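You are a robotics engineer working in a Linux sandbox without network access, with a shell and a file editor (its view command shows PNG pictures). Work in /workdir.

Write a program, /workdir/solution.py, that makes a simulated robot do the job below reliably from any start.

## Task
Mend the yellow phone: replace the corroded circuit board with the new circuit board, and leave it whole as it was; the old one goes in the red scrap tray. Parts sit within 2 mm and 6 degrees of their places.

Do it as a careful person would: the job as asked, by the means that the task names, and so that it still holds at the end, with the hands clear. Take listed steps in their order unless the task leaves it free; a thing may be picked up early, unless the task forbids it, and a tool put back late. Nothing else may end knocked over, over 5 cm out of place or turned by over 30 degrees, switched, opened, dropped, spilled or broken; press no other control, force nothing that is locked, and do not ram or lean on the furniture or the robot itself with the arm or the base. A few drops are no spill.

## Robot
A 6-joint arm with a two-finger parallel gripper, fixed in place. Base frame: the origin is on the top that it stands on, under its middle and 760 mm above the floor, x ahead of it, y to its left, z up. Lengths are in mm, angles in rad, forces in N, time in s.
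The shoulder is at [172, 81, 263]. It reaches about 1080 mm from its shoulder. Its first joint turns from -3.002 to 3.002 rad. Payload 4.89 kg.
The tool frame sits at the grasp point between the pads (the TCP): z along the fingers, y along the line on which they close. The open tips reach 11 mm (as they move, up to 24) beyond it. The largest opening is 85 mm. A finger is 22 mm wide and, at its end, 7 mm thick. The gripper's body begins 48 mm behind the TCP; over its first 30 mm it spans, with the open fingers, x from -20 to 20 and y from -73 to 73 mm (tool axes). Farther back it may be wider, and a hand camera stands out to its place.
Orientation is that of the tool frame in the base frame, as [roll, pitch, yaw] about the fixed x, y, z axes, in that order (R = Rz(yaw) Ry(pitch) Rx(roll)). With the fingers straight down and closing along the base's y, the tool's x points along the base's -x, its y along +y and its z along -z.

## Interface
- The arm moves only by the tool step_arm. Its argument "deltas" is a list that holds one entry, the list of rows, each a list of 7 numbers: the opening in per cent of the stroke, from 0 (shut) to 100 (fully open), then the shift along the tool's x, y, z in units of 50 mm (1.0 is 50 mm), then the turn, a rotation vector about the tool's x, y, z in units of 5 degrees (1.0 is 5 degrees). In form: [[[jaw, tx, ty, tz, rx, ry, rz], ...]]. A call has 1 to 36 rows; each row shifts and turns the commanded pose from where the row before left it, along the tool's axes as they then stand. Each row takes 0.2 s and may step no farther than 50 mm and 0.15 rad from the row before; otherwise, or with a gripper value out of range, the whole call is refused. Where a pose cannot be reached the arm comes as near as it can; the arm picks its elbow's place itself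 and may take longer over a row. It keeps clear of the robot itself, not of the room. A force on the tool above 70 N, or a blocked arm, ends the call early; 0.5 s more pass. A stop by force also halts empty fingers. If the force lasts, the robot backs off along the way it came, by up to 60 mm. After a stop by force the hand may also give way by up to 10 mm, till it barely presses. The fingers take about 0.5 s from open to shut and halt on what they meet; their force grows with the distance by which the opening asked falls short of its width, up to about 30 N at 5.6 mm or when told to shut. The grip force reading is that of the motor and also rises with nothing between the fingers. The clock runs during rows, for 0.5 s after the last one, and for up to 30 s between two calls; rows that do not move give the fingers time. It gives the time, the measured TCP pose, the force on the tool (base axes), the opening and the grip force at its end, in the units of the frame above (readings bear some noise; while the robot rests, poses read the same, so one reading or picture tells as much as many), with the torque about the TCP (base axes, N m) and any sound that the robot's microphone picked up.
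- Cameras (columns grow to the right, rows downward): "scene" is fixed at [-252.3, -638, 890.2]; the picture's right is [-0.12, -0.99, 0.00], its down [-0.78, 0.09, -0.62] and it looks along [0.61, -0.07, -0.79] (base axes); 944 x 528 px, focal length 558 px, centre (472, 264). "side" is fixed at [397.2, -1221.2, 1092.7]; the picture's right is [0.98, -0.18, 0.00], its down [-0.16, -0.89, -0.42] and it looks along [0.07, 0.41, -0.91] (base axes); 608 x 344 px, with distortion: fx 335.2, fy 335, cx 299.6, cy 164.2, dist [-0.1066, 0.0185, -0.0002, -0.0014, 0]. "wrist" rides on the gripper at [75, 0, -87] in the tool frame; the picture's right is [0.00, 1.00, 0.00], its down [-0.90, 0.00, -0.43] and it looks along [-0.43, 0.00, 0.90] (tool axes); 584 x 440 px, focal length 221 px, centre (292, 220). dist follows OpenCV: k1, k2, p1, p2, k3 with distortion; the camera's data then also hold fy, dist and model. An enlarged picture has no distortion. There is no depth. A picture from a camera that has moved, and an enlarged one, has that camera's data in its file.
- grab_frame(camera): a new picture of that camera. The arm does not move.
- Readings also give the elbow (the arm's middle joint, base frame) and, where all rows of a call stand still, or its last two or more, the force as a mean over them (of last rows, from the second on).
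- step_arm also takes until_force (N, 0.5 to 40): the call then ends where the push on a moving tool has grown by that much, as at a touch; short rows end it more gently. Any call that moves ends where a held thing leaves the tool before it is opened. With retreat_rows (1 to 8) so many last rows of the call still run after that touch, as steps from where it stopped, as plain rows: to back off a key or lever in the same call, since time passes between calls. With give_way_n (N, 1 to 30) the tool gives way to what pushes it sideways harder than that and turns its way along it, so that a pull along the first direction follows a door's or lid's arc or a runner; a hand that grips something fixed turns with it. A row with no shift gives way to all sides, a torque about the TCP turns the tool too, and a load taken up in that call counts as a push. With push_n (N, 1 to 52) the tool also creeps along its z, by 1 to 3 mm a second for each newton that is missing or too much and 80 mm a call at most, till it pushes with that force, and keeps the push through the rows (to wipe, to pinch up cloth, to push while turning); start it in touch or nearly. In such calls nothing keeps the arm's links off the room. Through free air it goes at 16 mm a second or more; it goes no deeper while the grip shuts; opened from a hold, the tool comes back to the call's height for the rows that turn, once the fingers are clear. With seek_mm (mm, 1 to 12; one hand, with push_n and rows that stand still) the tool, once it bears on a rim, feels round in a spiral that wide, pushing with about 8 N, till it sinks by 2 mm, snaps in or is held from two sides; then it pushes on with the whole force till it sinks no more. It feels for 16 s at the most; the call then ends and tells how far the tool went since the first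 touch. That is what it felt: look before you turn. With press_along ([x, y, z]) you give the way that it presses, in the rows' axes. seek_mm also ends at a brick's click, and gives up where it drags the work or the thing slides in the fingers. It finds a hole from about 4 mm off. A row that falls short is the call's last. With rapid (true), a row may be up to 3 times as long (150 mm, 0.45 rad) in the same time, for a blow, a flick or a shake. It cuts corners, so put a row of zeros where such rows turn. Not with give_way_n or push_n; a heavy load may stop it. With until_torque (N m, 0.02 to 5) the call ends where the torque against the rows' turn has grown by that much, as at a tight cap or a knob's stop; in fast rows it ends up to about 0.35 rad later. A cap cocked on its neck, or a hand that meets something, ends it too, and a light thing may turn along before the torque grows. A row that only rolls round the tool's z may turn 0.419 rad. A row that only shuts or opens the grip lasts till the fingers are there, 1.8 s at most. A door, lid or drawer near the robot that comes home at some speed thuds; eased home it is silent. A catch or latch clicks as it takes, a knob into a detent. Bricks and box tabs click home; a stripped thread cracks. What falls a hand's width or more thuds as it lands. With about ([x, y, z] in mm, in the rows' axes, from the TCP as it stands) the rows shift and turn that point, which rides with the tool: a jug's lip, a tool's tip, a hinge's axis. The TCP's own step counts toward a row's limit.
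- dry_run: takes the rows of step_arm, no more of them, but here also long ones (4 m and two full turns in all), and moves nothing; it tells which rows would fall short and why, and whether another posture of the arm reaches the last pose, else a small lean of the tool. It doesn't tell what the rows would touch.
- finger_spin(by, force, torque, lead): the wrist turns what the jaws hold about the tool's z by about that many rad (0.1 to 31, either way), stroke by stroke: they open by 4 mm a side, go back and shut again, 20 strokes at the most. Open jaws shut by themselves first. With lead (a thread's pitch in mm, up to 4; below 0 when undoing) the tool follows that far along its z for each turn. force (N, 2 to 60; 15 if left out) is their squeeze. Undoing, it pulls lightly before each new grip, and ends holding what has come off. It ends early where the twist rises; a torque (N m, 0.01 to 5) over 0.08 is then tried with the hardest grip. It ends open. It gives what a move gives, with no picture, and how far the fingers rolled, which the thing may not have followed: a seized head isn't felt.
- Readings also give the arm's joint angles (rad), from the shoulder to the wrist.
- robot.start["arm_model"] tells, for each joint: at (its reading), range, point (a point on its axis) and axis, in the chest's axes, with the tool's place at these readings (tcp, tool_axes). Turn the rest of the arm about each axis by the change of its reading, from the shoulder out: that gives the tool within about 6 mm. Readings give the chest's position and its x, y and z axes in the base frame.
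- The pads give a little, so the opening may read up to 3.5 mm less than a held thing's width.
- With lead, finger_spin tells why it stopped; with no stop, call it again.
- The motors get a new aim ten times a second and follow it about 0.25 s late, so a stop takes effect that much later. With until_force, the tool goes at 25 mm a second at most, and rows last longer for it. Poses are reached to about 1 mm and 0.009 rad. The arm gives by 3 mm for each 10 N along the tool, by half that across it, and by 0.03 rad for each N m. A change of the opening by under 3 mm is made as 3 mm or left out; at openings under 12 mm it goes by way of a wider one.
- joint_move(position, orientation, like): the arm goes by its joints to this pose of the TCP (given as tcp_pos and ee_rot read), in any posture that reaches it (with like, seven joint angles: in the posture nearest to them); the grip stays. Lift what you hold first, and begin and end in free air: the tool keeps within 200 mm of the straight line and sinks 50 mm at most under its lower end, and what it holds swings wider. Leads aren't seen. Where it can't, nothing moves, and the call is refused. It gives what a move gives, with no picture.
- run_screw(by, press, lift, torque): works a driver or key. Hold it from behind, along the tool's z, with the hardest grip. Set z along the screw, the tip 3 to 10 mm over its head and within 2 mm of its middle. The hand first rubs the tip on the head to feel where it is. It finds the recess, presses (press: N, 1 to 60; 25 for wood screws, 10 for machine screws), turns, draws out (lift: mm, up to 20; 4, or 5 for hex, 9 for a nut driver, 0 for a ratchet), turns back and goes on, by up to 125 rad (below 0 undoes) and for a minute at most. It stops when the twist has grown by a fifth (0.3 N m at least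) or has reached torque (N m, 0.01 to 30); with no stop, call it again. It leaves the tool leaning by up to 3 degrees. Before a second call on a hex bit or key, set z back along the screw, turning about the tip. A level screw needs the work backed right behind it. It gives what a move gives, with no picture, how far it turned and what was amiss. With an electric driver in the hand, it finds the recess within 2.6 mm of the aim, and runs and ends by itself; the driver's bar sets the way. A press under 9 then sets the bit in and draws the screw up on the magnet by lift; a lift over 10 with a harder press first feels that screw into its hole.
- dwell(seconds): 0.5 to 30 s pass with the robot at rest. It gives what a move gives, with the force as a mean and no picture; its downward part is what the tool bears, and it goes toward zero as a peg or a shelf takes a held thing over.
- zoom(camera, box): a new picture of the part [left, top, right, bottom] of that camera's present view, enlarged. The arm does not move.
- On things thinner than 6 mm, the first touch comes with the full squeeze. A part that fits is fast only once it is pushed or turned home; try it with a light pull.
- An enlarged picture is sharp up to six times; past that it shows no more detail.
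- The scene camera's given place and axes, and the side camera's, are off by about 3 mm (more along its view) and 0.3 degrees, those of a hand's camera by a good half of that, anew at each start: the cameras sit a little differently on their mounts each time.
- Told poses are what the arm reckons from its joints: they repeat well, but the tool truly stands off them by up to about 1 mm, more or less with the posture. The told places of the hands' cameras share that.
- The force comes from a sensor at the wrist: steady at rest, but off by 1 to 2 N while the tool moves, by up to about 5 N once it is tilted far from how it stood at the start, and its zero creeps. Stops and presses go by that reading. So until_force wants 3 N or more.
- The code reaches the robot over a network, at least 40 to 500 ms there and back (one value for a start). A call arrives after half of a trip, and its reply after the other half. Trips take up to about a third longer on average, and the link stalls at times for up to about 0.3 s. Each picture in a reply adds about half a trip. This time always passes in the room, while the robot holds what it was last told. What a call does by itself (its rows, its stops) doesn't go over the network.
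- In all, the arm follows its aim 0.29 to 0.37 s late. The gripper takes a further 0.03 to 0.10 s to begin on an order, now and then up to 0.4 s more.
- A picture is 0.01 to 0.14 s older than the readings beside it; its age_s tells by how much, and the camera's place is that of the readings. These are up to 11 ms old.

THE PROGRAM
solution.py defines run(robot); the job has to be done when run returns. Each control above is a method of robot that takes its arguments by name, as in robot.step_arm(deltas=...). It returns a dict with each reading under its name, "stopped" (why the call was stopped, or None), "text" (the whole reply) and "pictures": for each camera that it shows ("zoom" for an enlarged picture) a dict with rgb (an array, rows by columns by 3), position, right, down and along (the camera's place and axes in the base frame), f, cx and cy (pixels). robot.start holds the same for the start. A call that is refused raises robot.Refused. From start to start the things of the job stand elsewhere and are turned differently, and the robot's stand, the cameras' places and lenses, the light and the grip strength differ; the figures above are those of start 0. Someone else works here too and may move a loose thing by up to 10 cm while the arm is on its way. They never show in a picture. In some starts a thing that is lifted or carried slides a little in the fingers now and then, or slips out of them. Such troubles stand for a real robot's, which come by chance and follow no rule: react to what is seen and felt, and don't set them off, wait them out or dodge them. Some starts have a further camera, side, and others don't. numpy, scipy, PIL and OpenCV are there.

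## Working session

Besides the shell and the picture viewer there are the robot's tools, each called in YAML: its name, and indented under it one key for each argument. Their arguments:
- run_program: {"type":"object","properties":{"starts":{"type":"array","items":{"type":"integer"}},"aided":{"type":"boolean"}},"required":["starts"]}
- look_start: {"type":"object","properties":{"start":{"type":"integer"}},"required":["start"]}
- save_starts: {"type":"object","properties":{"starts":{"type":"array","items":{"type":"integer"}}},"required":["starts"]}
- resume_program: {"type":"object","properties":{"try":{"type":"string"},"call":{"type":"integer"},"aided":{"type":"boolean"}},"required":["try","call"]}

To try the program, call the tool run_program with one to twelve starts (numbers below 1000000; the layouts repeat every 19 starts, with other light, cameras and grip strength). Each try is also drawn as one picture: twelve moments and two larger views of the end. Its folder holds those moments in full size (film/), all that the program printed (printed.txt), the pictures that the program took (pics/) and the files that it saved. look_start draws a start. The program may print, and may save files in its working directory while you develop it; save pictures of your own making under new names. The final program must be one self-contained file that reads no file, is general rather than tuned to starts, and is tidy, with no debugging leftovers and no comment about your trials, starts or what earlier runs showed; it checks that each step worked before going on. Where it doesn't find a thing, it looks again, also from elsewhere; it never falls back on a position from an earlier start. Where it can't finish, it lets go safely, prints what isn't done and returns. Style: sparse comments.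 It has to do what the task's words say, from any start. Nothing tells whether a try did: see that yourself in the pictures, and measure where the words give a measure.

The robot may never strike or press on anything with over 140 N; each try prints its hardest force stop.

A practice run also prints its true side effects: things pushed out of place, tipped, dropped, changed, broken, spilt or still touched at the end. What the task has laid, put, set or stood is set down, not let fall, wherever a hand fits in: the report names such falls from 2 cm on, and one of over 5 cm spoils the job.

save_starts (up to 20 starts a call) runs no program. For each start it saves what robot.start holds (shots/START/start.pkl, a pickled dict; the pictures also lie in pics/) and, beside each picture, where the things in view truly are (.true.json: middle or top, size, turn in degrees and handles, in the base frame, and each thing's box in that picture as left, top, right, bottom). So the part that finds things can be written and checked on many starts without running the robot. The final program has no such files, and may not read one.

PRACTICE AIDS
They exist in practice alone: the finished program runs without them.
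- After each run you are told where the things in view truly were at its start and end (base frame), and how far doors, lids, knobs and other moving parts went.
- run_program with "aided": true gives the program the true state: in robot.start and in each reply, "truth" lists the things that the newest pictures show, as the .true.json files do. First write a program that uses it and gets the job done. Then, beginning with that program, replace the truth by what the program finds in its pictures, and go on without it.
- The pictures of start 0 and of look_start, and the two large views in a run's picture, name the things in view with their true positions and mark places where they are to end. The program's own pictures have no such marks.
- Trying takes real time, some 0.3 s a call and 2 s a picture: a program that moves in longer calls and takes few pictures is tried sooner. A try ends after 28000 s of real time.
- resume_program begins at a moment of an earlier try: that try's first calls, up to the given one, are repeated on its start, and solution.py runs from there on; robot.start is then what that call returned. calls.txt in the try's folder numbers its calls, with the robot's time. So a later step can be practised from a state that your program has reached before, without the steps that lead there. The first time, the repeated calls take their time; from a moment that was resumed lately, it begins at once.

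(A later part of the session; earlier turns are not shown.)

run_program:
  starts: [37,38,39,40,41,42,43,44,45,46,47,48]

```text
start 37: the program ran to its end; ended at 414 s after 282 calls; force stops 0; side effects: none; picture: runs/041_start37/film.png
truly, at the start (base frame, mm): new circuit board middle [425.0, -20.0, 17.0], turned 180.0 degrees; phone shell middle [630.0, -20.0, 43.0], turned 180.0 degrees; red scrap tray top [830.0, -20.0, 12.0], turned 180.0 degrees; phone holder middle [630.0, -20.0, 26.0], turned 180.0 degrees; blue repair mat middle [630.0, -10.0, 8.0], turned 180.0 degrees; scrap tray middle [830.0, -20.0, 19.0], turned 180.0 degrees
truly, at the end (base frame, mm): new circuit board middle [630.0, -20.0, 40.0], turned 179.0 degrees; phone shell middle [630.0, -20.0, 43.0], turned 180.0 degrees; corroded circuit board middle [830.0, -20.0, 14.0], turned 180.0 degrees; red scrap tray top [830.0, -20.0, 12.0], turned 180.0 degrees; scrap tray middle [830.0, -20.0, 19.0], turned 180.0 degrees; phone holder middle [630.0, -20.0, 26.0], turned 180.0 degrees; blue repair mat middle [630.0, -10.0, 8.0], turned 180.0 degrees; opening strip middle [869.0, -329.0, 12.0], turned -175.0 degrees; speaker module middle [1028.0, -261.0, 18.0], turned -180.0 degrees; phone leaflet middle [1146.0, -71.0, 133.0], turned 178.0 degrees; tweezer leg middle [918.0, -339.0, 16.0], turned to -0.0 degrees (shut 0.0, open 3.0); tweezers middle [918.0, -348.0, 12.0], turned 164.0 degrees; pointed spudger middle [897.0, -380.0, 15.0], turned -171.0 degrees; opened phone middle [1028.0, -324.0, 16.0], turned -180.0 degrees; dust brush middle [889.0, -402.0, 15.0], turned -172.0 degrees; bit wallet middle [698.0, -395.0, 18.0], turned 177.0 degrees
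truly, parts that move: wallet flap turns from 178 (shut) to 0 (open) degrees: 0 at the start, 0 to 0 on the way, 0 at the end; tweezer leg turns from 0 (shut) to 3 (open) degrees: -0 at the start, -0 to -0 on the way, -0 at the end; temperature dial turns from 0 (shut) to 120 (open) degrees: 0 at the start, 0 to 0 on the way, 0 at the end
The phone is mended.

start 38: the program ran to its end; ended at 385 s after 263 calls; force stops 0; side effects: none; picture: runs/041_start38/film.png
truly, at the start (base frame, mm): new circuit board middle [322.0, -350.0, 17.0], turned 135.0 degrees; phone shell middle [467.0, -495.0, 43.0], turned 135.0 degrees; red scrap tray top [608.0, -636.0, 12.0], turned 135.0 degrees; phone holder middle [467.0, -495.0, 26.0], turned 135.0 degrees; blue repair mat middle [474.0, -488.0, 8.0], turned 135.0 degrees; screw dish middle [148.0, -382.0, 7.0], turned 135.0 degrees; wallet flap middle [181.0, -731.0, 13.0], turned to 0.0 degrees (shut 178.0, open 0.0); star bit middle [245.0, -757.0, 16.0], turned 132.0 degrees; cross bit middle [249.0, -764.0, 16.0], turned 132.0 degrees; flat bit middle [255.0, -768.0, 16.0], turned 132.0 degrees; star bit middle [260.0, -773.0, 16.0], turned 132.0 degrees; cross bit middle [264.0, -780.0, 16.0], turned 132.0 degrees; flat bit middle [270.0, -785.0, 16.0], turned 132.0 degrees; temperature dial middle [6.0, -378.0, 30.0], turned to 0.0 degrees (shut 0.0, open 120.0); star bit middle [210.0, -785.0, 16.0], turned 132.0 degrees; SIM pin middle [189.0, -780.0, 15.0], turned 132.0 degrees
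truly, at the end (base frame, mm): new circuit board middle [467.0, -495.0, 40.0], turned 135.0 degrees; phone shell middle [467.0, -495.0, 43.0], turned 135.0 degrees; corroded circuit board middle [609.0, -636.0, 14.0], turned 135.0 degrees; red scrap tray top [608.0, -637.0, 12.0], turned 135.0 degrees; scrap tray middle [608.0, -637.0, 19.0], turned 135.0 degrees; phone holder middle [467.0, -495.0, 26.0], turned 135.0 degrees; blue repair mat middle [474.0, -488.0, 8.0], turned 135.0 degrees; phone leaflet middle [792.0, -882.0, 133.0], turned 127.0 degrees; opening strip middle [417.0, -883.0, 12.0], turned 140.0 degrees; speaker module middle [577.0, -947.0, 18.0], turned 135.0 degrees; tweezer leg middle [445.0, -924.0, 16.0], turned to -0.0 degrees (shut 0.0, open 3.0); tweezers middle [438.0, -930.0, 12.0], turned 119.0 degrees; pointed spudger middle [401.0, -938.0, 15.0], turned 144.0 degrees; opened phone middle [533.0, -991.0, 16.0], turned 135.0 degrees; dust brush middle [380.0, -948.0, 15.0], turned 143.0 degrees; bit wallet middle [250.0, -808.0, 18.0], turned 132.0 degrees
truly, parts that move: wallet flap turns from 178 (shut) to 0 (open) degrees: 0 at the start, 0 to 0 on the way, 0 at the end; temperature dial turns from 0 (shut) to 120 (open) degrees: 0 at the start, 0 to 0 on the way, 0 at the end; tweezer leg turns from 0 (shut) to 3 (open) degrees: -0 at the start, -0 to -0 on the way, -0 at the end; warming plate switch turns from -12 (shut) to 12 (open) degrees: -12 at the start, -12 to -12 on the way, -12 at the end
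198 STOP [-0.03  0.29 69.15] stopped in row 7: the held thing left the tool; th
198 SLIP new board
205 FOUND new board [-0. -0. 46.] [-0. -0.  5.]
The phone is mended.

start 39: the program ran to its end; ended at 332 s after 257 calls; force stops 0; side effects: none; picture: runs/041_start39/film.png
truly, at the start (base frame, mm): new circuit board middle [425.0, -20.0, 17.0], turned 180.0 degrees; phone shell middle [630.0, -20.0, 43.0], turned 180.0 degrees; red scrap tray top [830.0, -20.0, 12.0], turned 180.0 degrees; screw dish middle [325.0, -165.0, 7.0], turned 180.0 degrees; phone holder middle [630.0, -20.0, 26.0], turned 180.0 degrees; blue repair mat middle [630.0, -10.0, 8.0], turned 180.0 degrees; temperature dial middle [222.0, -263.0, 30.0], turned to 0.0 degrees (shut 0.0, open 120.0); wallet flap middle [595.0, -389.0, 13.0], turned to 0.0 degrees (shut 178.0, open 0.0); warming plate middle [240.0, -380.0, 35.0], turned -178.0 degrees
truly, at the end (base frame, mm): new circuit board middle [630.0, -20.0, 40.0], turned 180.0 degrees; phone shell middle [630.0, -20.0, 43.0], turned -180.0 degrees; corroded circuit board middle [830.0, -19.0, 14.0], turned -180.0 degrees; red scrap tray top [830.0, -20.0, 12.0], turned -180.0 degrees; scrap tray middle [830.0, -20.0, 19.0], turned -180.0 degrees; phone holder middle [630.0, -20.0, 26.0], turned 180.0 degrees; blue repair mat middle [630.0, -10.0, 8.0], turned -180.0 degrees; opening strip middle [869.0, -329.0, 12.0], turned -175.0 degrees; speaker module middle [1028.0, -261.0, 18.0], turned -180.0 degrees; tweezer leg middle [918.0, -339.0, 16.0], turned to -0.0 degrees (shut 0.0, open 3.0); tweezers middle [918.0, -348.0, 12.0], turned 164.0 degrees; phone leaflet middle [1163.0, -78.0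, 133.0], turned -180.0 degrees; pointed spudger middle [897.0, -380.0, 15.0], turned -171.0 degrees; opened phone middle [1028.0, -324.0, 16.0], turned -180.0 degrees; dust brush middle [889.0, -402.0, 15.0], turned -172.0 degrees; bit wallet middle [698.0, -395.0, 18.0], turned 177.0 degrees
truly, parts that move: temperature dial turns from 0 (shut) to 120 (open) degrees: 0 at the start, 0 to 0 on the way, 0 at the end; wallet flap turns from 178 (shut) to 0 (open) degrees: 0 at the start, 0 to 0 on the way, 0 at the end; tweezer leg turns from 0 (shut) to 3 (open) degrees: -0 at the start, -0 to -0 on the way, -0 at the end; charger switch turns from -12 (shut) to 12 (open) degrees: -12 at the start, -12 to -12 on the way, -12 at the end
275 FOUND battery [ 91. -53.  14.] [-1. -1.  0.]
The phone is mended.

start 40: the program ran to its end; ended at 360 s after 257 calls; force stops 0; side effects: none; picture: runs/041_start40/film.png
truly, at the start (base frame, mm): new circuit board middle [357.0, -385.0, 17.0], turned 135.0 degrees; phone shell middle [502.0, -530.0, 43.0], turned 135.0 degrees; red scrap tray top [643.0, -672.0, 12.0], turned 135.0 degrees; warming plate middle [-28.0, -509.0, 35.0], turned 137.0 degrees; temperature dial middle [42.0, -414.0, 30.0], turned to 0.0 degrees (shut 0.0, open 120.0); warming plate switch middle [9.0, -394.0, 31.0], turned to -12.0 degrees (shut -12.0, open 12.0); screw dish middle [184.0, -417.0, 7.0], turned 135.0 degrees; wallet flap middle [217.0, -767.0, 13.0], turned to 0.0 degrees (shut 178.0, open 0.0); battery clip middle [-116.0, -339.0, 53.0], turned to -0.0 degrees (shut 0.0, open 100.0); battery charger middle [-92.0, -318.0, 27.0], turned 132.0 degrees; cross bit middle [251.0, -825.0, 16.0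], turned 132.0 degrees; flat bit middle [256.0, -830.0, 16.0], turned 132.0 degrees; charger switch middle [-57.0, -246.0, 23.0], turned to -12.0 degrees (shut -12.0, open 12.0)
truly, at the end (base frame, mm): new circuit board middle [502.0, -531.0, 40.0], turned 135.0 degrees; phone shell middle [502.0, -530.0, 43.0], turned 135.0 degrees; corroded circuit board middle [644.0, -671.0, 14.0], turned 134.0 degrees; red scrap tray top [644.0, -672.0, 12.0], turned 135.0 degrees; scrap tray middle [644.0, -672.0, 19.0], turned 135.0 degrees; phone holder middle [502.0, -530.0, 26.0], turned 135.0 degrees; blue repair mat middle [509.0, -523.0, 8.0], turned 135.0 degrees; phone leaflet middle [795.0, -953.0, 133.0], turned 139.0 degrees; opening strip middle [452.0, -918.0, 12.0], turned 140.0 degrees; speaker module middle [613.0, -982.0, 18.0], turned 135.0 degrees; tweezer leg middle [480.0, -959.0, 16.0], turned to -0.0 degrees (shut 0.0, open 3.0); tweezers middle [474.0, -966.0, 12.0], turned 119.0 degrees; pointed spudger middle [436.0, -974.0, 15.0], turned 144.0 degrees; opened phone middle [568.0, -1027.0, 16.0], turned 135.0 degrees; dust brush middle [415.0, -983.0, 15.0], turned 143.0 degrees; bit wallet middle [285.0, -844.0, 18.0], turned 132.0 degrees
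truly, parts that move: temperature dial turns from 0 (shut) to 120 (open) degrees: 0 at the start, 0 to 0 on the way, 0 at the end; warming plate switch turns from -12 (shut) to 12 (open) degrees: -12 at the start, -12 to -12 on the way, -12 at the end; wallet flap turns from 178 (shut) to 0 (open) degrees: 0 at the start, 0 to 0 on the way, 0 at the end; battery clip turns from 0 (shut) to 100 (open) degrees: -0 at the start, -0 to -0 on the way, -0 at the end; charger switch turns from -12 (shut) to 12 (open) degrees: -12 at the start, -12 to -12 on the way, -12 at the end; tweezer leg turns from 0 (shut) to 3 (open) degrees: -0 at the start, -0 to -0 on the way, -0 at the end
The phone is mended.

start 41: the program ran to its end; ended at 329 s after 250 calls; force stops 0; side effects: none; picture: runs/041_start41/film.png
truly, at the start (base frame, mm): new circuit board middle [357.0, -385.0, 17.0], turned 135.0 degrees; phone shell middle [502.0, -530.0, 43.0], turned 135.0 degrees; red scrap tray top [643.0, -672.0, 12.0], turned 135.0 degrees; phone holder middle [502.0, -530.0, 26.0], turned 135.0 degrees; blue repair mat middle [509.0, -523.0, 8.0], turned 135.0 degrees
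truly, at the end (base frame, mm): new circuit board middle [502.0, -530.0, 40.0], turned 135.0 degrees; phone shell middle [502.0, -531.0, 43.0], turned 135.0 degrees; corroded circuit board middle [644.0, -672.0, 14.0], turned 135.0 degrees; red scrap tray top [644.0, -672.0, 12.0], turned 135.0 degrees; scrap tray middle [644.0, -672.0, 19.0], turned 135.0 degrees; phone holder middle [502.0, -531.0, 26.0], turned 135.0 degrees; blue repair mat middle [509.0, -523.0, 8.0], turned 135.0 degrees; opening strip middle [452.0, -918.0, 12.0], turned 140.0 degrees; phone leaflet middle [831.0, -925.0, 133.0], turned 117.0 degrees; speaker module middle [613.0, -982.0, 18.0], turned 135.0 degrees; tweezer leg middle [480.0, -959.0, 16.0], turned to -0.0 degrees (shut 0.0, open 3.0); tweezers middle [474.0, -966.0, 12.0], turned 119.0 degrees; pointed spudger middle [436.0, -974.0, 15.0], turned 144.0 degrees; opened phone middle [568.0, -1027.0, 16.0], turned 135.0 degrees; dust brush middle [415.0, -983.0, 15.0], turned 143.0 degrees; bit wallet middle [285.0, -844.0, 18.0], turned 132.0 degrees
truly, parts that move: wallet flap turns from 178 (shut) to 0 (open) degrees: 0 at the start, 0 to 0 on the way, 0 at the end; tweezer leg turns from 0 (shut) to 3 (open) degrees: -0 at the start, -0 to -0 on the way, -0 at the end; temperature dial turns from 0 (shut) to 120 (open) degrees: 0 at the start, 0 to 0 on the way, 0 at the end
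The phone is mended.

start 42: the program ran to its end; ended at 356 s after 257 calls; force stops 0; side effects: none; picture: runs/041_start42/film.png
truly, at the start (base frame, mm): new circuit board middle [425.0, -20.0, 17.0], turned 180.0 degrees; phone shell middle [630.0, -20.0, 43.0], turned 180.0 degrees; red scrap tray top [830.0, -20.0, 12.0], turned 180.0 degrees; phone holder middle [630.0, -20.0, 26.0], turned 180.0 degrees; blue repair mat middle [630.0, -10.0, 8.0], turned 180.0 degrees; screw dish middle [325.0, -165.0, 7.0], turned 180.0 degrees; wallet flap middle [595.0, -389.0, 13.0], turned to 0.0 degrees (shut 178.0, open 0.0); temperature dial middle [222.0, -263.0, 30.0], turned to 0.0 degrees (shut 0.0, open 120.0); bit wallet middle [698.0, -395.0, 18.0], turned 177.0 degrees
truly, at the end (base frame, mm): new circuit board middle [630.0, -20.0, 40.0], turned 180.0 degrees; phone shell middle [630.0, -20.0, 43.0], turned -180.0 degrees; corroded circuit board middle [831.0, -20.0, 14.0], turned -180.0 degrees; red scrap tray top [831.0, -20.0, 12.0], turned -180.0 degrees; scrap tray middle [831.0, -20.0, 19.0], turned -180.0 degrees; phone holder middle [630.0, -20.0, 26.0], turned -180.0 degrees; blue repair mat middle [630.0, -10.0, 8.0], turned -180.0 degrees; opening strip middle [869.0, -329.0, 12.0], turned -175.0 degrees; phone leaflet middle [1143.0, -113.0, 133.0], turned -172.0 degrees; speaker module middle [1028.0, -261.0, 18.0], turned -180.0 degrees; tweezer leg middle [918.0, -339.0, 16.0], turned to -0.0 degrees (shut 0.0, open 3.0); tweezers middle [918.0, -348.0, 12.0], turned 164.0 degrees; pointed spudger middle [897.0, -380.0, 15.0], turned -171.0 degrees; opened phone middle [1028.0, -324.0, 16.0], turned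 -180.0 degrees; dust brush middle [889.0, -402.0, 15.0], turned -172.0 degrees; bit wallet middle [698.0, -395.0, 18.0], turned 177.0 degrees
truly, parts that move: wallet flap turns from 178 (shut) to 0 (open) degrees: 0 at the start, 0 to 0 on the way, 0 at the end; temperature dial turns from 0 (shut) to 120 (open) degrees: 0 at the start, 0 to 0 on the way, 0 at the end; tweezer leg turns from 0 (shut) to 3 (open) degrees: -0 at the start, -0 to -0 on the way, -0 at the end; warming plate switch turns from -12 (shut) to 12 (open) degrees: -12 at the start, -12 to -12 on the way, -12 at the end
294 FOUND battery [100. -53.  14.] [-1. -0.  0.]
The phone is mended.

start 43: the program ran to its end; ended at 846 s after 540 calls; force stops 0; side effects: none; picture: runs/041_start43/film.png
truly, at the start (base frame, mm): new circuit board middle [357.0, -385.0, 17.0], turned 135.0 degrees; phone shell middle [502.0, -530.0, 43.0], turned 135.0 degrees; red scrap tray top [643.0, -672.0, 12.0], turned 135.0 degrees; phone holder middle [502.0, -530.0, 26.0], turned 135.0 degrees; blue repair mat middle [509.0, -523.0, 8.0], turned 135.0 degrees; screw dish middle [184.0, -417.0, 7.0], turned 135.0 degrees; scrap tray middle [643.0, -672.0, 19.0], turned 135.0 degrees
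truly, at the end (base frame, mm): new circuit board middle [502.0, -531.0, 40.0], turned 135.0 degrees; phone shell middle [502.0, -530.0, 43.0], turned 135.0 degrees; corroded circuit board middle [644.0, -672.0, 14.0], turned 135.0 degrees; red scrap tray top [644.0, -672.0, 12.0], turned 135.0 degrees; scrap tray middle [644.0, -672.0, 19.0], turned 135.0 degrees; phone holder middle [502.0, -530.0, 26.0], turned 135.0 degrees; blue repair mat middle [509.0, -523.0, 8.0], turned 135.0 degrees; opening strip middle [452.0, -918.0, 12.0], turned 140.0 degrees; speaker module middle [613.0, -982.0, 18.0], turned 135.0 degrees; phone leaflet middle [842.0, -925.0, 133.0], turned 141.0 degrees; tweezer leg middle [480.0, -959.0, 16.0], turned to -0.0 degrees (shut 0.0, open 3.0); tweezers middle [474.0, -966.0, 12.0], turned 119.0 degrees; pointed spudger middle [436.0, -974.0, 15.0], turned 144.0 degrees; opened phone middle [568.0, -1027.0, 16.0], turned 135.0 degrees; dust brush middle [415.0, -983.0, 15.0], turned 143.0 degrees; bit wallet middle [285.0, -844.0, 18.0], turned 132.0 degrees
truly, parts that move: wallet flap turns from 178 (shut) to 0 (open) degrees: 0 at the start, 0 to 0 on the way, 0 at the end; tweezer leg turns from 0 (shut) to 3 (open) degrees: -0 at the start, -0 to -0 on the way, -0 at the end; temperature dial turns from 0 (shut) to 120 (open) degrees: 0 at the start, 0 to 0 on the way, 0 at the end
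114 STOP [-84.17 -54.14  42.07] stopped in row 8: the held thing left the tool; th
114 SLIP camera block
136 FOUND block on its lens [-86. -55.  14.] [ 1. -0.  0.]
192 FOUND block on its lens [-85. -62.  14.] [ 2. -0. -0.]
252 FOUND block on its lens [-85. -61.  14.] [ 0. -0. -0.]
318 FOUND block on its lens [-86. -60.  15.] [ 1. -0.  0.]
465 FOUND block on its lens [-86. -50.  14.] [ 0. -0.  0.]
526 FOUND block on its lens [-85. -61.  14.] [ 0. -0. -0.]
617 FOUND block on its side [-86. -54.  19.] [  2.  -2. -89.]
The phone is mended.

start 44: the program ran to its end; ended at 305 s after 249 calls; force stops 0; side effects: none; picture: runs/041_start44/film.png
truly, at the start (base frame, mm): new circuit board middle [425.0, -20.0, 17.0], turned 180.0 degrees; phone shell middle [630.0, -20.0, 43.0], turned 180.0 degrees; red scrap tray top [830.0, -20.0, 12.0], turned 180.0 degrees; wallet flap middle [595.0, -389.0, 13.0], turned to 0.0 degrees (shut 178.0, open 0.0); screw dish middle [325.0, -165.0, 7.0], turned 180.0 degrees; bit wallet middle [698.0, -395.0, 18.0], turned 177.0 degrees; warming plate middle [240.0, -380.0, 35.0], turned -178.0 degrees; phone holder middle [630.0, -20.0, 26.0], turned 180.0 degrees; blue repair mat middle [630.0, -10.0, 8.0], turned 180.0 degrees
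truly, at the end (base frame, mm): new circuit board middle [630.0, -20.0, 40.0], turned -180.0 degrees; phone shell middle [630.0, -20.0, 43.0], turned -180.0 degrees; corroded circuit board middle [830.0, -20.0, 14.0], turned -180.0 degrees; red scrap tray top [830.0, -20.0, 12.0], turned -180.0 degrees; scrap tray middle [830.0, -20.0, 19.0], turned -180.0 degrees; phone holder middle [630.0, -20.0, 26.0], turned -180.0 degrees; blue repair mat middle [630.0, -10.0, 8.0], turned -180.0 degrees; opening strip middle [869.0, -329.0, 12.0], turned -175.0 degrees; speaker module middle [1028.0, -261.0, 18.0], turned -180.0 degrees; tweezer leg middle [918.0, -339.0, 16.0], turned to -0.0 degrees (shut 0.0, open 3.0); tweezers middle [918.0, -348.0, 12.0], turned 164.0 degrees; phone leaflet middle [1161.0, -58.0, 133.0], turned 175.0 degrees; pointed spudger middle [897.0, -380.0, 15.0], turned -171.0 degrees; opened phone middle [1028.0, -324.0, 16.0], turned -180.0 degrees; dust brush middle [889.0, -402.0, 15.0], turned -172.0 degrees; bit wallet middle [698.0, -395.0, 18.0], turned 177.0 degrees
truly, parts that move: wallet flap turns from 178 (shut) to 0 (open) degrees: 0 at the start, 0 to 0 on the way, 0 at the end; tweezer leg turns from 0 (shut) to 3 (open) degrees: -0 at the start, -0 to -0 on the way, -0 at the end
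The phone is mended.

start 45: the program ran to its end; ended at 356 s after 255 calls; force stops 0; side effects: none; picture: runs/041_start45/film.png
truly, at the start (base frame, mm): new circuit board middle [375.0, -20.0, 17.0], turned 180.0 degrees; phone shell middle [580.0, -20.0, 43.0], turned 180.0 degrees; red scrap tray top [780.0, -20.0, 12.0], turned 180.0 degrees; phone holder middle [580.0, -20.0, 26.0], turned 180.0 degrees; blue repair mat middle [580.0, -10.0, 8.0], turned 180.0 degrees; scrap tray middle [780.0, -20.0, 19.0], turned 180.0 degrees; star bit middle [609.0, -362.0, 16.0], turned 177.0 degrees; cross bit middle [616.0, -364.0, 16.0], turned 177.0 degrees; flat bit middle [623.0, -363.0, 16.0], turned 177.0 degrees; star bit middle [631.0, -363.0, 16.0], turned 177.0 degrees; screw dish middle [275.0, -165.0, 7.0], turned 180.0 degrees; cross bit middle [638.0, -365.0, 16.0], turned 177.0 degrees; flat bit middle [646.0, -364.0, 16.0], turned 177.0 degrees; wallet flap middle [545.0, -389.0, 13.0], turned to 0.0 degrees (shut 178.0, open 0.0); star bit middle [684.0, -368.0, 16.0], turned 177.0 degrees; flat bit middle [698.0, -370.0, 16.0], turned 177.0 degrees
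truly, at the end (base frame, mm): new circuit board middle [580.0, -20.0, 40.0], turned -180.0 degrees; phone shell middle [580.0, -20.0, 43.0], turned 180.0 degrees; corroded circuit board middle [780.0, -20.0, 14.0], turned 180.0 degrees; red scrap tray top [780.0, -20.0, 12.0], turned -180.0 degrees; scrap tray middle [780.0, -20.0, 19.0], turned -180.0 degrees; phone holder middle [580.0, -20.0, 26.0], turned -180.0 degrees; blue repair mat middle [580.0, -10.0, 8.0], turned -180.0 degrees; opening strip middle [819.0, -329.0, 12.0], turned -175.0 degrees; tweezer leg middle [868.0, -339.0, 16.0], turned to -0.0 degrees (shut 0.0, open 3.0); tweezers middle [868.0, -348.0, 12.0], turned 164.0 degrees; phone leaflet middle [1110.0, -106.0, 133.0], turned -175.0 degrees; pointed spudger middle [847.0, -380.0, 15.0], turned -171.0 degrees; opened phone middle [978.0, -324.0, 16.0], turned -180.0 degrees; dust brush middle [839.0, -402.0, 15.0], turned -172.0 degrees; bit wallet middle [648.0, -395.0, 18.0], turned 177.0 degrees; board cover middle [978.0, -368.0, 18.0], turned -180.0 degrees
truly, parts that move: wallet flap turns from 178 (shut) to 0 (open) degrees: 0 at the start, 0 to 0 on the way, 0 at the end; temperature dial turns from 0 (shut) to 120 (open) degrees: 0 at the start, 0 to 0 on the way, 0 at the end; tweezer leg turns from 0 (shut) to 3 (open) degrees: -0 at the start, -0 to -0 on the way, -0 at the end
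The phone is mended.

start 46: the program ran to its end; ended at 382 s after 276 calls; force stops 0; side effects: none; picture: runs/041_start46/film.png
truly, at the start (base frame, mm): new circuit board middle [425.0, -20.0, 17.0], turned 180.0 degrees; phone shell middle [630.0, -20.0, 43.0], turned 180.0 degrees; red scrap tray top [830.0, -20.0, 12.0], turned 180.0 degrees; phone holder middle [630.0, -20.0, 26.0], turned 180.0 degrees; blue repair mat middle [630.0, -10.0, 8.0], turned 180.0 degrees
truly, at the end (base frame, mm): new circuit board middle [630.0, -20.0, 40.0], turned -180.0 degrees; phone shell middle [630.0, -20.0, 43.0], turned 180.0 degrees; corroded circuit board middle [829.0, -19.0, 14.0], turned -180.0 degrees; red scrap tray top [829.0, -20.0, 12.0], turned 180.0 degrees; scrap tray middle [829.0, -20.0, 19.0], turned 180.0 degrees; phone holder middle [630.0, -20.0, 26.0], turned 180.0 degrees; blue repair mat middle [630.0, -10.0, 8.0], turned -180.0 degrees; opening strip middle [869.0, -329.0, 12.0], turned -175.0 degrees; speaker module middle [1028.0, -261.0, 18.0], turned -180.0 degrees; tweezer leg middle [918.0, -339.0, 16.0], turned to -0.0 degrees (shut 0.0, open 3.0); tweezers middle [918.0, -348.0, 12.0], turned 164.0 degrees; phone leaflet middle [1165.0, -100.0, 133.0], turned 179.0 degrees; pointed spudger middle [897.0, -380.0, 15.0], turned -171.0 degrees; opened phone middle [1028.0, -324.0, 16.0], turned -180.0 degrees; dust brush middle [889.0, -402.0, 15.0], turned -172.0 degrees; bit wallet middle [698.0, -395.0, 18.0], turned 177.0 degrees
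truly, parts that move: wallet flap turns from 178 (shut) to 0 (open) degrees: 0 at the start, 0 to 0 on the way, 0 at the end; tweezer leg turns from 0 (shut) to 3 (open) degrees: -0 at the start, -0 to -0 on the way, -0 at the end; temperature dial turns from 0 (shut) to 120 (open) degrees: 0 at the start, 0 to 0 on the way, 0 at the end
190 not inserted new board
343 FOUND shell [-134.   49.   23.] [0. 0. 2.]
The phone is mended.

start 47: the program ran to its end; ended at 342 s after 252 calls; force stops 0; side effects: none; picture: runs/041_start47/film.png
truly, at the start (base frame, mm): new circuit board middle [322.0, -350.0, 17.0], turned 135.0 degrees; phone shell middle [467.0, -495.0, 43.0], turned 135.0 degrees; red scrap tray top [608.0, -636.0, 12.0], turned 135.0 degrees; phone holder middle [467.0, -495.0, 26.0], turned 135.0 degrees; blue repair mat middle [474.0, -488.0, 8.0], turned 135.0 degrees; screw dish middle [148.0, -382.0, 7.0], turned 135.0 degrees
truly, at the end (base frame, mm): new circuit board middle [467.0, -496.0, 40.0], turned 135.0 degrees; phone shell middle [467.0, -495.0, 43.0], turned 135.0 degrees; corroded circuit board middle [608.0, -636.0, 14.0], turned 135.0 degrees; red scrap tray top [608.0, -636.0, 12.0], turned 135.0 degrees; scrap tray middle [608.0, -636.0, 19.0], turned 135.0 degrees; phone holder middle [467.0, -495.0, 26.0], turned 135.0 degrees; blue repair mat middle [474.0, -488.0, 8.0], turned 135.0 degrees; opening strip middle [417.0, -883.0, 12.0], turned 140.0 degrees; speaker module middle [577.0, -947.0, 18.0], turned 135.0 degrees; tweezer leg middle [445.0, -924.0, 16.0], turned to -0.0 degrees (shut 0.0, open 3.0); tweezers middle [438.0, -930.0, 12.0], turned 119.0 degrees; phone leaflet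 middle [804.0, -905.0, 133.0], turned 134.0 degrees; pointed spudger middle [401.0, -938.0, 15.0], turned 144.0 degrees; opened phone middle [533.0, -991.0, 16.0], turned 135.0 degrees; dust brush middle [380.0, -948.0, 15.0], turned 143.0 degrees; bit wallet middle [250.0, -808.0, 18.0], turned 132.0 degrees
truly, parts that move: wallet flap turns from 178 (shut) to 0 (open) degrees: 0 at the start, 0 to 0 on the way, 0 at the end; tweezer leg turns from 0 (shut) to 3 (open) degrees: -0 at the start, -0 to -0 on the way, -0 at the end; temperature dial turns from 0 (shut) to 120 (open) degrees: 0 at the start, 0 to 0 on the way, 0 at the end; charger switch turns from -12 (shut) to 12 (open) degrees: -12 at the start, -12 to -12 on the way, -12 at the end
96 CLING
The phone is mended.

start 48: the program ran to its end; ended at 358 s after 249 calls; force stops 0; side effects: none; picture: runs/041_start48/film.png
truly, at the start (base frame, mm): new circuit board middle [425.0, -20.0, 17.0], turned 180.0 degrees; phone shell middle [630.0, -20.0, 43.0], turned 180.0 degrees; red scrap tray top [830.0, -20.0, 12.0], turned 180.0 degrees
truly, at the end (base frame, mm): new circuit board middle [630.0, -20.0, 40.0], turned -180.0 degrees; phone shell middle [630.0, -20.0, 43.0], turned -180.0 degrees; corroded circuit board middle [831.0, -20.0, 14.0], turned -180.0 degrees; red scrap tray top [830.0, -20.0, 12.0], turned -180.0 degrees; scrap tray middle [830.0, -20.0, 19.0], turned -180.0 degrees; phone holder middle [630.0, -20.0, 26.0], turned -180.0 degrees; blue repair mat middle [630.0, -10.0, 8.0], turned -180.0 degrees; phone leaflet middle [1132.0, -101.0, 133.0], turned 177.0 degrees; opening strip middle [869.0, -329.0, 12.0], turned -175.0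 degrees; speaker module middle [1028.0, -261.0, 18.0], turned -180.0 degrees; tweezer leg middle [918.0, -339.0, 16.0], turned to -0.0 degrees (shut 0.0, open 3.0); tweezers middle [918.0, -348.0, 12.0], turned 164.0 degrees; flat bit middle [770.0, -370.0, 16.0], turned 177.0 degrees; star bit middle [755.0, -369.0, 16.0], turned 177.0 degrees; cross bit middle [762.0, -371.0, 16.0], turned 177.0 degrees; flat bit middle [748.0, -370.0, 16.0], turned 177.0 degrees
truly, parts that move: wallet flap turns from 178 (shut) to 0 (open) degrees: 0 at the start, 0 to 0 on the way, 0 at the end; temperature dial turns from 0 (shut) to 120 (open) degrees: 0 at the start, 0 to 0 on the way, 0 at the end; tweezer leg turns from 0 (shut) to 3 (open) degrees: -0 at the start, -0 to -0 on the way, -0 at the end; warming plate switch turns from -12 (shut) to 12 (open) degrees: -12 at the start, -12 to -12 on the way, -12 at the end
The phone is mended.
```

```bash
cd /workdir; grep '^##' runs/041_start43/trace.txt | awk '$2>100 && $2<680' | grep -v 'review\|strays' | cut -c4-150
```

```text
101 c72 [16] see camera cover [ 99.3 -71.5  15.1] r[-0.4 -0.1 -0.1] 1.00 
101 c72 grasp camera block [-0.    0.   65.65] [0. 0. 0.] 21
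104 c75 [17] see camera block [  0.4 -47.3  45.1] r[ 0.1 -0.  -1.9] 0.99 
109 c79 [18] see corroded board [ 0.2  0.1 40.1] r[0.5 0.1 0.7] 0.94 
111 c80 spot camera block -85.00 -55.00 29.00
114 c82 STOP [-84.17 -54.14  42.07] stopped in row 8: the held thing left the tool; th
114 c82 SLIP camera block
117 c85 [19] scan camera block [-84.5 -56.5  46.4] r[ 9.  11.4  6.6] 0.44 
119 c87 [20] hunt camera block [-86.  -57.5  13. ] r[35.2 -1.6  1.7] 0.29 0.46 gap -2.4
120 c89 [21] hunt camera block [-86.9 -57.8  12.6] r[  6.7 -18.2   1.6] 0.21 0.45 gap -2.3
124 c93 [23] scan camera block [-86.5 -51.9  11.8] r[-7.9  0.3  1.7] 0.42 
126 c95 [24] hunt camera block [-86.1 -52.3  17.3] r[-30.2   1.8   0.3] 0.25 0.45 gap 2.1
132 c99 [26] scan block on its lens [-86.2 -54.7  12.8] r[-0.1  9.3  0.5] 0.89 
136 c101 [27] hunt block on its lens [-85.9 -54.7  14.3] r[ 0.6 -0.1  0.4] 1.00 0.75 gap 1.3
136 c101 FOUND block on its lens [-86. -55.  14.] [ 1. -0.  0.]
137 c103 grasp camera block [ 0.   10.06 20.6 ] [169.09  -0.   -61.72] 21
141 c105 [29] see block on its lens [-85.7 -55.6  14.7] r[-0.2 -0.   1. ] 1.00 
148 c109 spot camera block -85.00 -55.00 29.00
161 c113 set down camera block 0.25 111.25 28.65
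170 c117 [30] see camera block [-84.8 -65.3  12.9] r[-0.   0.  -0.4] 0.22 
172 c119 [31] scan camera block [-85.1 -61.9  14.1] r[-0.4  3.4 -0.5] 0.40 
176 c123 [33] scan camera block [-87.6 -59.5  47.1] r[-13.5   0.8 -31.1] 0.45 
178 c125 [34] hunt camera block [-86.1 -59.5  12.3] r[-20.5  -4.2 -17.9] 0.47 0.38 gap -2.9
180 c127 [35] hunt camera block [-85.6 -61.5  21.3] r[35.3 -4.1  2.8] 0.29 0.17 gap 5.7
184 c129 [36] hunt block on its side [-85.4 -58.6  16. ] r[11.9 -4.2 90.2] 0.78 0.50 gap -4.2
188 c133 [38] scan block on its lens [-85.2 -62.   13. ] r[ 0.5  9.8 -0.2] 0.89 
192 c135 [39] hunt block on its lens [-85.  -62.   14.1] r[ 1.6 -0.1 -0.2] 0.75 0.97 gap 1.0
192 c135 FOUND block on its lens [-85. -62.  14.] [ 2. -0. -0.]
192 c135 grasp camera block [ 0.   10.06 20.6 ] [169.09  -0.   -61.72] 21
195 c137 [40] see block on its lens [-84.7 -62.2  14.7] r[-0.1 -0.   0.3] 1.00 
202 c141 spot camera block -85.00 -55.00 29.00
215 c145 set down camera block 0.20 122.70 17.19
224 c149 [41] see camera block [-84.6 -64.1  12.9] r[-0.   0.  -0.1] 0.24 
225 c151 [42] scan camera block [-84.8 -60.9   9.2] r[ 3.4  5.8 -0.2] 0.43 
228 c153 [43] hunt camera block [-85.  -61.5  18.5] r[33.6  1.7 -1.4] 0.29 0.37 gap 3.1
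230 c155 [44] hunt camera block [-87.2 -63.1  14.2] r[29.7 -9.3 -1.9] 0.26 0.40 gap -1.5
233 c159 [46] scan block on its side [-85.4 -57.2  16.3] r[ 2.2 14.2 90.2] 0.47 
237 c161 [47] hunt block on its side [-85.4 -57.3  15.6] r[10.1 -3.6 89.6] 0.78 0.39 gap -4.6
242 c163 [48] hunt camera block [-87.6 -58.1  18. ] r[-32.  -12.9 -21.2] 0.33 0.45 gap 1.6
248 c167 [50] scan block on its lens [-85.1 -61.   12.8] r[-0.2  9.  -0. ] 0.89 
252 c169 [51] hunt block on its lens [-85.  -61.   13.9] r[ 0.1 -0.1 -0.1] 1.00 1.00 gap 0.9
252 c169 FOUND block on its lens [-85. -61.  14.] [ 0. -0. -0.]
252 c169 grasp camera block [-0.   10.06 20.6 ] [-169.09   -0.     61.72] 21
260 c171 [52] see block on its lens [-85.1 -67.   14.7] r[  -0.1   -0.  -178.7] 0.28 
265 c173 [53] see block on its lens [-84.8 -60.7  14.5] r[  0.1  -0.1 179.8] 1.00 
265 c173 grasp camera block [-0.   10.06 20.6 ] [169.09   0.   -61.72] 21
271 c175 [54] see block on its lens [-85.2 -59.6  14.8] r[  0.   -0.5 179.8] 0.70 
279 c179 spot camera block -85.00 -55.00 29.00
287 c183 set down camera block 0.09 122.70 17.19
296 c187 [55] see camera block [-85.7 -56.9  12.8] r[-0.   0.   4.2] 0.22 
298 c189 [56] scan block on its lens [-85.8 -59.6  16.2] r[ 0.3 -8.   0.6] 0.47 
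300 c191 [57] hunt block on its lens [-85.8 -59.6  15.2] r[ 1.7 -0.1  0.4] 0.75 0.58 gap 2.1
301 c193 [58] hunt block on its lens [-85.8 -59.7  15.1] r[ 1.8 -0.8  0.5] 0.75 0.58 gap 1.9
303 c195 [59] hunt camera block [-86.1 -59.   22.4] r[35.6 -1.7  2. ] 0.33 0.46 gap 6.9
306 c199 [61] scan camera block [-86.8 -59.9  40. ] r[-9.2  7.9  1.1] 0.42 
309 c201 [62] hunt camera block [-86.3 -59.9   4.4] r[-1.5 -5.5  0.8] 0.22 0.42 gap -9.2
314 c205 [64] scan block on its lens [-85.8 -59.7  12.7] r[-1.1  8.6  0.4] 0.89 
318 c207 [65] hunt block on its lens [-85.7 -59.8  15.5] r[ 1.  -0.2  0.3] 0.81 1.00 gap 2.5
318 c207 FOUND block on its lens [-86. -60.  15.] [ 1. -0.  0.]
318 c207 grasp camera block [ 0.    4.1  20.16] [177.25  -0.   -31.34] 21
323 c209 [66] see block on its lens [-86.2 -60.1  14.9] r[  0.   -0.  -89.3] 0.25 
328 c211 [67] see block on its lens [-85.5 -59.8  14.5] r[ -0.    0.1 -89.8] 1.00 
328 c211 grasp camera block [-0.    4.1  20.16] [-177.25   -0.     31.34] 21
334 c213 [68] see block on its lens [-86.2 -59.9  14.8] r[ -0.    0.1 -89.9] 0.23 
339 c215 [69] see block on its lens [-85.6 -59.8  14.5] r[ -0.    0.1 -89.7] 1.00 
339 c215 grasp camera block [-0.    4.1  20.16] [-177.25   -0.     31.34] 21
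344 c217 [70] see block on its lens [-86.2 -59.9  14.8] r[ -0.    0.1 -89.7] 0.23 
350 c219 [71] see block on its lens [-85.4 -59.9  14.5] r[ -0.    0.1 -89.7] 1.00 
350 c219 grasp camera block [-0.    4.1  20.16] [-177.25   -0.     31.34] 21
355 c221 [72] see block on its lens [-86.2 -59.9  14.8] r[ -0.    0.1 -89.6] 0.22 
360 c223 [73] see block on its lens [-85.4 -59.9  14.5] r[ -0.    0.1 -89.7] 1.00 
360 c223 grasp camera block [-0.    4.1  20.16] [177.25  -0.   -31.34] 21
366 c225 [74] see block on its lens [-85.9 -59.8  14.8] r[ -0.    0.1 -89.6] 0.22 
371 c227 [75] see block on its lens [-85.5 -59.7  14.5] r[ -0.    0.1 -89.7] 1.00 
371 c227 grasp camera block [ 0.    4.1  20.16] [177.25   0.   -31.34] 21
377 c229 [76] see block on its lens [-86.  -59.8  14.9] r[ -0.    0.  -90.7] 0.25 
382 c231 [77] see block on its lens [-85.5 -59.9  14.6] r[ -0.    0.1 -89.7] 1.00 
382 c231 grasp camera block [-0.    4.1  20.16] [-177.25   -0.     31.34] 21
388 c233 [78] see block on its lens [-86.6 -59.6  14.8] r[ -0.    0.1 -90.2] 0.23 
393 c235 [79] see block on its lens [-85.6 -59.8  14.5] r[ -0.    0.1 -89.7] 1.00 
393 c235 grasp camera block [-0.    4.1  20.16] [-177.25   -0.     31.34] 21
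399 c237 [80] see block on its lens [-86.  -59.7  14.9] r[ -0.  -0. -90.] 0.22 
404 c239 [81] see block on its lens [-85.5 -60.1  14.5] r[ -0.    0.1 -89.7] 1.00 
404 c239 grasp camera block [ 0.   -4.1  20.16] [177.25   0.    31.34] 21
410 c241 [82] see block on its lens [-85.6 -59.8  14.7] r[  0.   -0.  -89.7] 1.00 
417 c245 spot camera block -85.00 -55.00 29.00
433 c250 set down camera block -0.03 119.84 40.11
443 c254 [83] see camera block [-81.9 -49.4  12.9] r[0.  0.  0.4] 0.30 
444 c256 [84] scan block on its lens [-85.7 -49.3  26.3] r[-7.5 13.7 -0.1] 0.63 
447 c258 [85] hunt block on its lens [-85.4 -49.2  15.4] r[ 3.3 -0.1  0.3] 0.75 0.67 gap 2.2
448 c260 [86] hunt block on its lens [-85.4 -49.2  15.4] r[ 3.4 -0.3  0.3] 0.75 0.58 gap 2.2
450 c262 [87] hunt camera block [-87.4 -50.2  18.3] r[33.5  3.  -1.5] 0.19 0.31 gap 2.9
453 c266 [89] scan camera block [-85.8 -52.6   9.9] r[11.2 -5.2  3. ] 0.41 
455 c268 [90] hunt camera block [-85.6 -52.   15.4] r[38.4 -2.7  2.3] 0.22 0.47 gap -0.3
461 c272 [92] scan block on its lens [-85.6 -49.6  12.9] r[-1.1  9.   0.4] 0.89 
465 c274 [93] hunt block on its lens [-85.5 -49.6  13.8] r[ 0.5 -0.4  0.3] 0.97 1.00 gap 0.9
465 c274 FOUND block on its lens [-86. -50.  14.] [ 0. -0.  0.]
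465 c274 grasp camera block [ 0.   10.06 20.6 ] [169.09  -0.   -61.72] 21
468 c276 [94] see block on its lens [-85.2 -50.   14.7] r[-0.2 -0.   1.1] 1.00 
475 c280 spot camera block -85.00 -55.00 29.00
488 c284 set down camera block 0.30 122.70 17.19
497 c288 [95] see camera block [-84.6 -64.3  12.9] r[-0.  -0.  -0.3] 0.22 
499 c290 [96] scan block on its lens [-85.  -60.4  27.2] r[ 11.3 -10.7   0.5] 0.49 
501 c292 [97] hunt block on its lens [-84.8 -60.7  15.6] r[ 2.7 -0.4 -0.1] 0.75 0.60 gap 2.4
502 c294 [98] hunt block on its lens [-84.9 -60.8  15.3] r[ 2.5 -0.7  0.1] 0.75 0.60 gap 2.1
504 c296 [99] hunt camera block [-84.8 -63.5  13.8] r[31.2 -2.3  1.7] 0.29 0.46 gap -1.5
508 c300 [101] scan block on its side [-85.  -57.6  18.5] r[ 7.1 11.3 90.1] 0.55 
512 c302 [102] hunt block on its side [-84.9 -57.6  14.8] r[10.3 -4.9 89.6] 0.81 0.66 gap -5.3
516 c304 [103] hunt block on its lens [-84.9 -61.1  14.1] r[ 1.8 -0.4 -0.1] 0.75 0.56 gap 1.0
517 c306 [104] hunt camera block [-85.  -60.5   6.6] r[-16.2  -6.5   1.7] 0.18 0.43 gap -8.2
522 c310 [106] scan block on its lens [-84.8 -61.   12.6] r[-0.3  9.6 -0.2] 0.89 
526 c312 [107] hunt block on its lens [-84.7 -61.   14.2] r[ 0.5 -0.3 -0.2] 1.00 1.00 gap 1.2
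526 c312 FOUND block on its lens [-85. -61.  14.] [ 0. -0. -0.]
526 c312 grasp camera block [ 0.   10.06 20.6 ] [169.09  -0.   -61.72] 21
530 c314 [108] see block on its lens [-84.5 -61.9  14.7] r[-0.2 -0.   0.1] 1.00 
537 c318 spot camera block -85.00 -55.00 29.00
550 c322 set down camera block -0.03 99.79 40.11
560 c326 [109] see camera block [-88.8 -57.7  12.9] r[ 0.   0.  33.2] 0.18 
562 c328 [110] scan block on its side [-86.1 -54.2  20.7] r[ -6.4   9.2 -89.2] 0.88 
566 c330 [111] hunt block on its side [-86.  -54.2   9.9] r[ -5.1   3.5 -89.3] 0.17 0.98 gap -10.2
568 c332 [112] hunt block on its side [-86.1 -54.3  19.3] r[  0.   -3.  -88.6] 0.62 0.66 gap -0.6
571 c334 [113] hunt camera block [-83.4 -54.2  17.7] r[  5.3  14.7 -42.4] 0.29 0.37 gap 3.4
575 c338 [115] scan block on its side [-86.2 -54.4  17.6] r[ -0.2   0.7 -89.4] 0.41 
579 c340 [116] hunt block on its side [-86.3 -54.4  19. ] r[  1.6  -1.4 -88.7] 0.70 0.47 gap -0.8
587 c344 [118] scan block on its side [-85.9 -54.4  17.4] r[ -3.7   5.2 -89.3] 0.94 
593 c346 [119] hunt block on its side [-86.  -54.4  19.6] r[  2.1  -0.6 -89.4] 0.49 1.00 gap -0.2
595 c348 [120] hunt block on its side [-86.  -54.2  20.2] r[ 27.2 -17.   87.1] 0.21 0.44 gap 0.3
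601 c350 [121] scan block on its lens [-34.8 112.1  35.8] r[-15.9   0.3  -0.1] 0.32 
605 c352 [122] scan camera block [-125.3 -129.8   43.3] r[  2.2  -5.1 -44.5] 0.52 
605 c353 [123] scan block on its lens [-204.   -47.6   44.9] r[ 0.7 -1.1 -0.3] 0.55 
605 c354 [124] scan block on its lens [-204.7  -16.8   45. ] r[-0.   0.   0.1] 0.39 
605 c355 [125] scan camera block [ -43.4 -151.1   14.1] r[ -3.4   6.8 -39.4] 0.53 
605 c356 [126] scan block on its side [-86.2 -54.3  20.3] r[ -3.7   5.7 -88.9] 0.82 
605 c357 [127] scan camera block [-117.4   -0.5    9.8] r[-16.5 -10.7   0.1] 0.41 
605 c358 [128] scan camera block [ -45.7 -148.6   17. ] r[ -5.4  -5.  -36.7] 0.60 
605 c359 [129] scan block on its lens [-11.9 -67.3  14.9] r[ 0.   1.  -0.2] 0.64 
605 c360 [130] scan camera block [ 7.  12.8 16. ] r[ 7.4 -9.9 47.3] 0.50 
617 c362 [131] hunt block on its side [-86.2 -54.3  19.3] r[  1.7  -1.9 -88.9] 0.62 0.88 gap -0.5
617 c362 FOUND block on its side [-86. -54.  19.] [  2.  -2. -89.]
617 c362 grasp camera block [-0.   20.27 54.09] [ -0.   -49.89   0.  ] 21
623 c364 [132] see block on its side [-86. -54.  20.] r[  0.    0.  -89.3] 0.69 
630 c368 spot camera block -85.00 -55.00 29.00
639 c372 set down camera block 0.10 32.70 17.19
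643 c376 [133] see camera block [-84.8 -52.3  12.8] r[ 0.1 -0.   0.1] 1.00 
643 c376 grasp corroded board [-0.    0.   56.56] [0. 0. 0.] 60.00
645 c378 [134] see corroded board [ 0.4 -0.1 40. ] r[ 0.2 -0.   0.8] 0.92 
656 c385 set down corroded board -0.73 0.00 0.00
660 c389 [135] see corroded board [-0.3  4.6 46.1] r[ 0.3  0.1 -0.1] 0.95 
660 c389 grasp corroded board [ 0.   -0.   53.06] [0. 0. 0.] 60.00
661 c391 [136] see corroded board [-0.2  4.4 46.1] r[ 0.3  0.1 -0.1] 0.96 
670 c397 [137] tray scrap tray [200.1  -0.4  29.7] r[ 0.1  0.1 -0.1] 0.77 
676 c400 set down corroded board 0.61 0.00 0.00
```

```bash
cd /workdir; grep '^##' runs/041_start46/trace.txt | awk '$2>165 && $2<235' | cut -c4-170
```

```text
166 c111 set down corroded board 0.40 0.00 0.00
172 c117 [24] see corroded board [199.1   0.7  13.8] r[0.3 0.2 0.2] 0.96 
174 c119 [25] see scrap tray [199.3   0.1  29.8] r[ 0.1  0.  -0.1] 1.00 
176 c121 [26] see phone [ 0.  -0.3 38.2] r[-0.3 -0.  -0. ] 1.00 
176 c121 anchor phone [ 0.01 -0.42 -0.  ] -0.02
176 c121 grasp new board [ 0.    0.   53.06] [0. 0. 0.] 60.00
179 c123 [27] see new board [-205.    -1.    16.5] r[ 0.1  0.  -0. ] 0.96 
190 c129 [28] in hand new board [-0.3  0.2  1.9] r[0.1 5.1 0.1] 0.98 
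190 c129 not inserted new board
196 c132 set down new board 1.08 0.00 0.09
200 c136 [29] see new board [-205.8   -0.9   16.8] r[0.2 0.1 0.1] 0.97 
200 c136 sits new board [-205.79   -0.55  -23.42] 0.23
200 c136 sits new board [-205.79   -0.55  -23.42] 0.23
202 c138 [30] see phone [-0.  -0.2 38.5] r[-0.4 -0.   0. ] 0.99 
202 c138 anchor phone [-0.04  0.1  -0.  ] 0.03
204 c140 [31] see phone [-0.1 -0.3 38.3] r[-0.3 -0.1 -0. ] 1.00 
204 c140 anchor phone [-0.09 -0.04  0.  ] -0.03
204 c140 grasp new board [ 0.    0.   53.06] [-0.  0. -0.] 60.00
206 c142 [32] see new board [-205.8   -0.8   16.8] r[0.2 0.1 0.1] 0.98 
217 c148 [33] in hand new board [-0.3  0.1  1. ] r[-0.   3.  -0.1] 0.98 
222 c151 bear new board [-0.02 -0.25  4.49] [-0.8  0.7  2.8] 
227 c156 [34] see new board [-0.4 -0.8 40.2] r[ 0.1 -0.1  0.1] 0.96 
227 c156 sits new board [-0.24 -0.46 -0.02] 0.15
227 c156 grasp camera block [ 0.    0.   65.65] [0. 0. 0.] 21
231 c159 [35] see camera block [-85.2 -54.8  12.8] r[ 0.  -0.  -0.3] 1.00 
```

```bash
cd /workdir; cat dev/pick.py; cat dev/lib.py; python dev/pick.py 4 041_start43:19 041_start43:26 041_start43:27 041_start43:52 041_start43:66 041_start43:67 041_start43:110 041_start43:111 041_start43:112 041_start43:119 041_start43:131 041_start43:132
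```

```text
exec(open('/workdir/dev/lib.py').read())
ims=[]; cache={}
for a in sys.argv[2:]:
    raw=a.endswith('r'); r,i=a.rstrip('r').split(':')
    if r not in cache: cache[r]=load(r+'/')
    e=cache[r][int(i)]
    im=e['rgb'][:,:,::-1].copy() if raw else overlay(e['view'],[(e['part'],e['T'],(0,255,0))])
    cv2.putText(im,f"{a} {e['tag']} {e['q']:.2f}",(4,14),0,.5,(0,255,255),1); ims.append(im)
montage(ims,int(sys.argv[1]))
import glob,pickle,sys,time
src=''.join(open(f).read() for f in sorted(glob.glob('/workdir/src/*.py')))
exec(compile(src,'src','exec'))
np.set_printoptions(precision=2,suppress=True,linewidth=170)
def desc(T,part=None,ref=np.eye(4)):
    D=inv(ref)@T
    p=D[:3,3] if part is None else place(D,part.middle)
    return f"{np.round(p,2)} rot {np.round(np.degrees(rotvec(D)),1)}"
def overlay(view,items):
    im=view.rgb.astype(np.uint8)[:,:,::-1].copy()
    im[view.clear==0]//=2
    for part,T,col in items:
        if T is None: continue
        e=Edges(view,part,T,.9)
        uv=view.project(place(T,e.points))
        good=e.found&(np.abs(e.offset)<2.2*e.sigma+.1)
        for p,g in zip(uv,good): cv2.circle(im,tuple(int(round(v*8)) for v in p),8,col if g else (0,0,255),-1,cv2.LINE_AA,3)
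    return im
def montage(ims,cols,out='/tmp/m.png'):
    H=max(i.shape[0] for i in ims); W=max(i.shape[1] for i in ims)
    M=np.zeros((H*((len(ims)+cols-1)//cols),W*cols,3),np.uint8)
    for k,i in enumerate(ims): M[(k//cols)*H:(k//cols)*H+i.shape[0],(k%cols)*W:(k%cols)*W+i.shape[1]]=i
    cv2.imwrite(out,M)
PARTS={l.name:l for p in list(globals().values()) if isinstance(p,Part) for l,_ in p.looks}
def load(run):
    d=glob.glob(f'/workdir/runs/{run}'+('' if run.endswith('/') else '*'))[0]
    L=pickle.load(open(d+'/log.pkl','rb'))
    for e in L:
        v=View.__new__(View); v.rgb=e['rgb'].astype(np.float32)
        v.clear=np.unpackbits(e['clear'])[:v.rgb.shape[0]*v.rgb.shape[1]].reshape(v.rgb.shape[:2])
        for k in('told','focal','centre','dist','mount','tool'): setattr(v,k,e[k])
        e['view']=v; e['part']=PARTS.get(e['part'])
    return L
```

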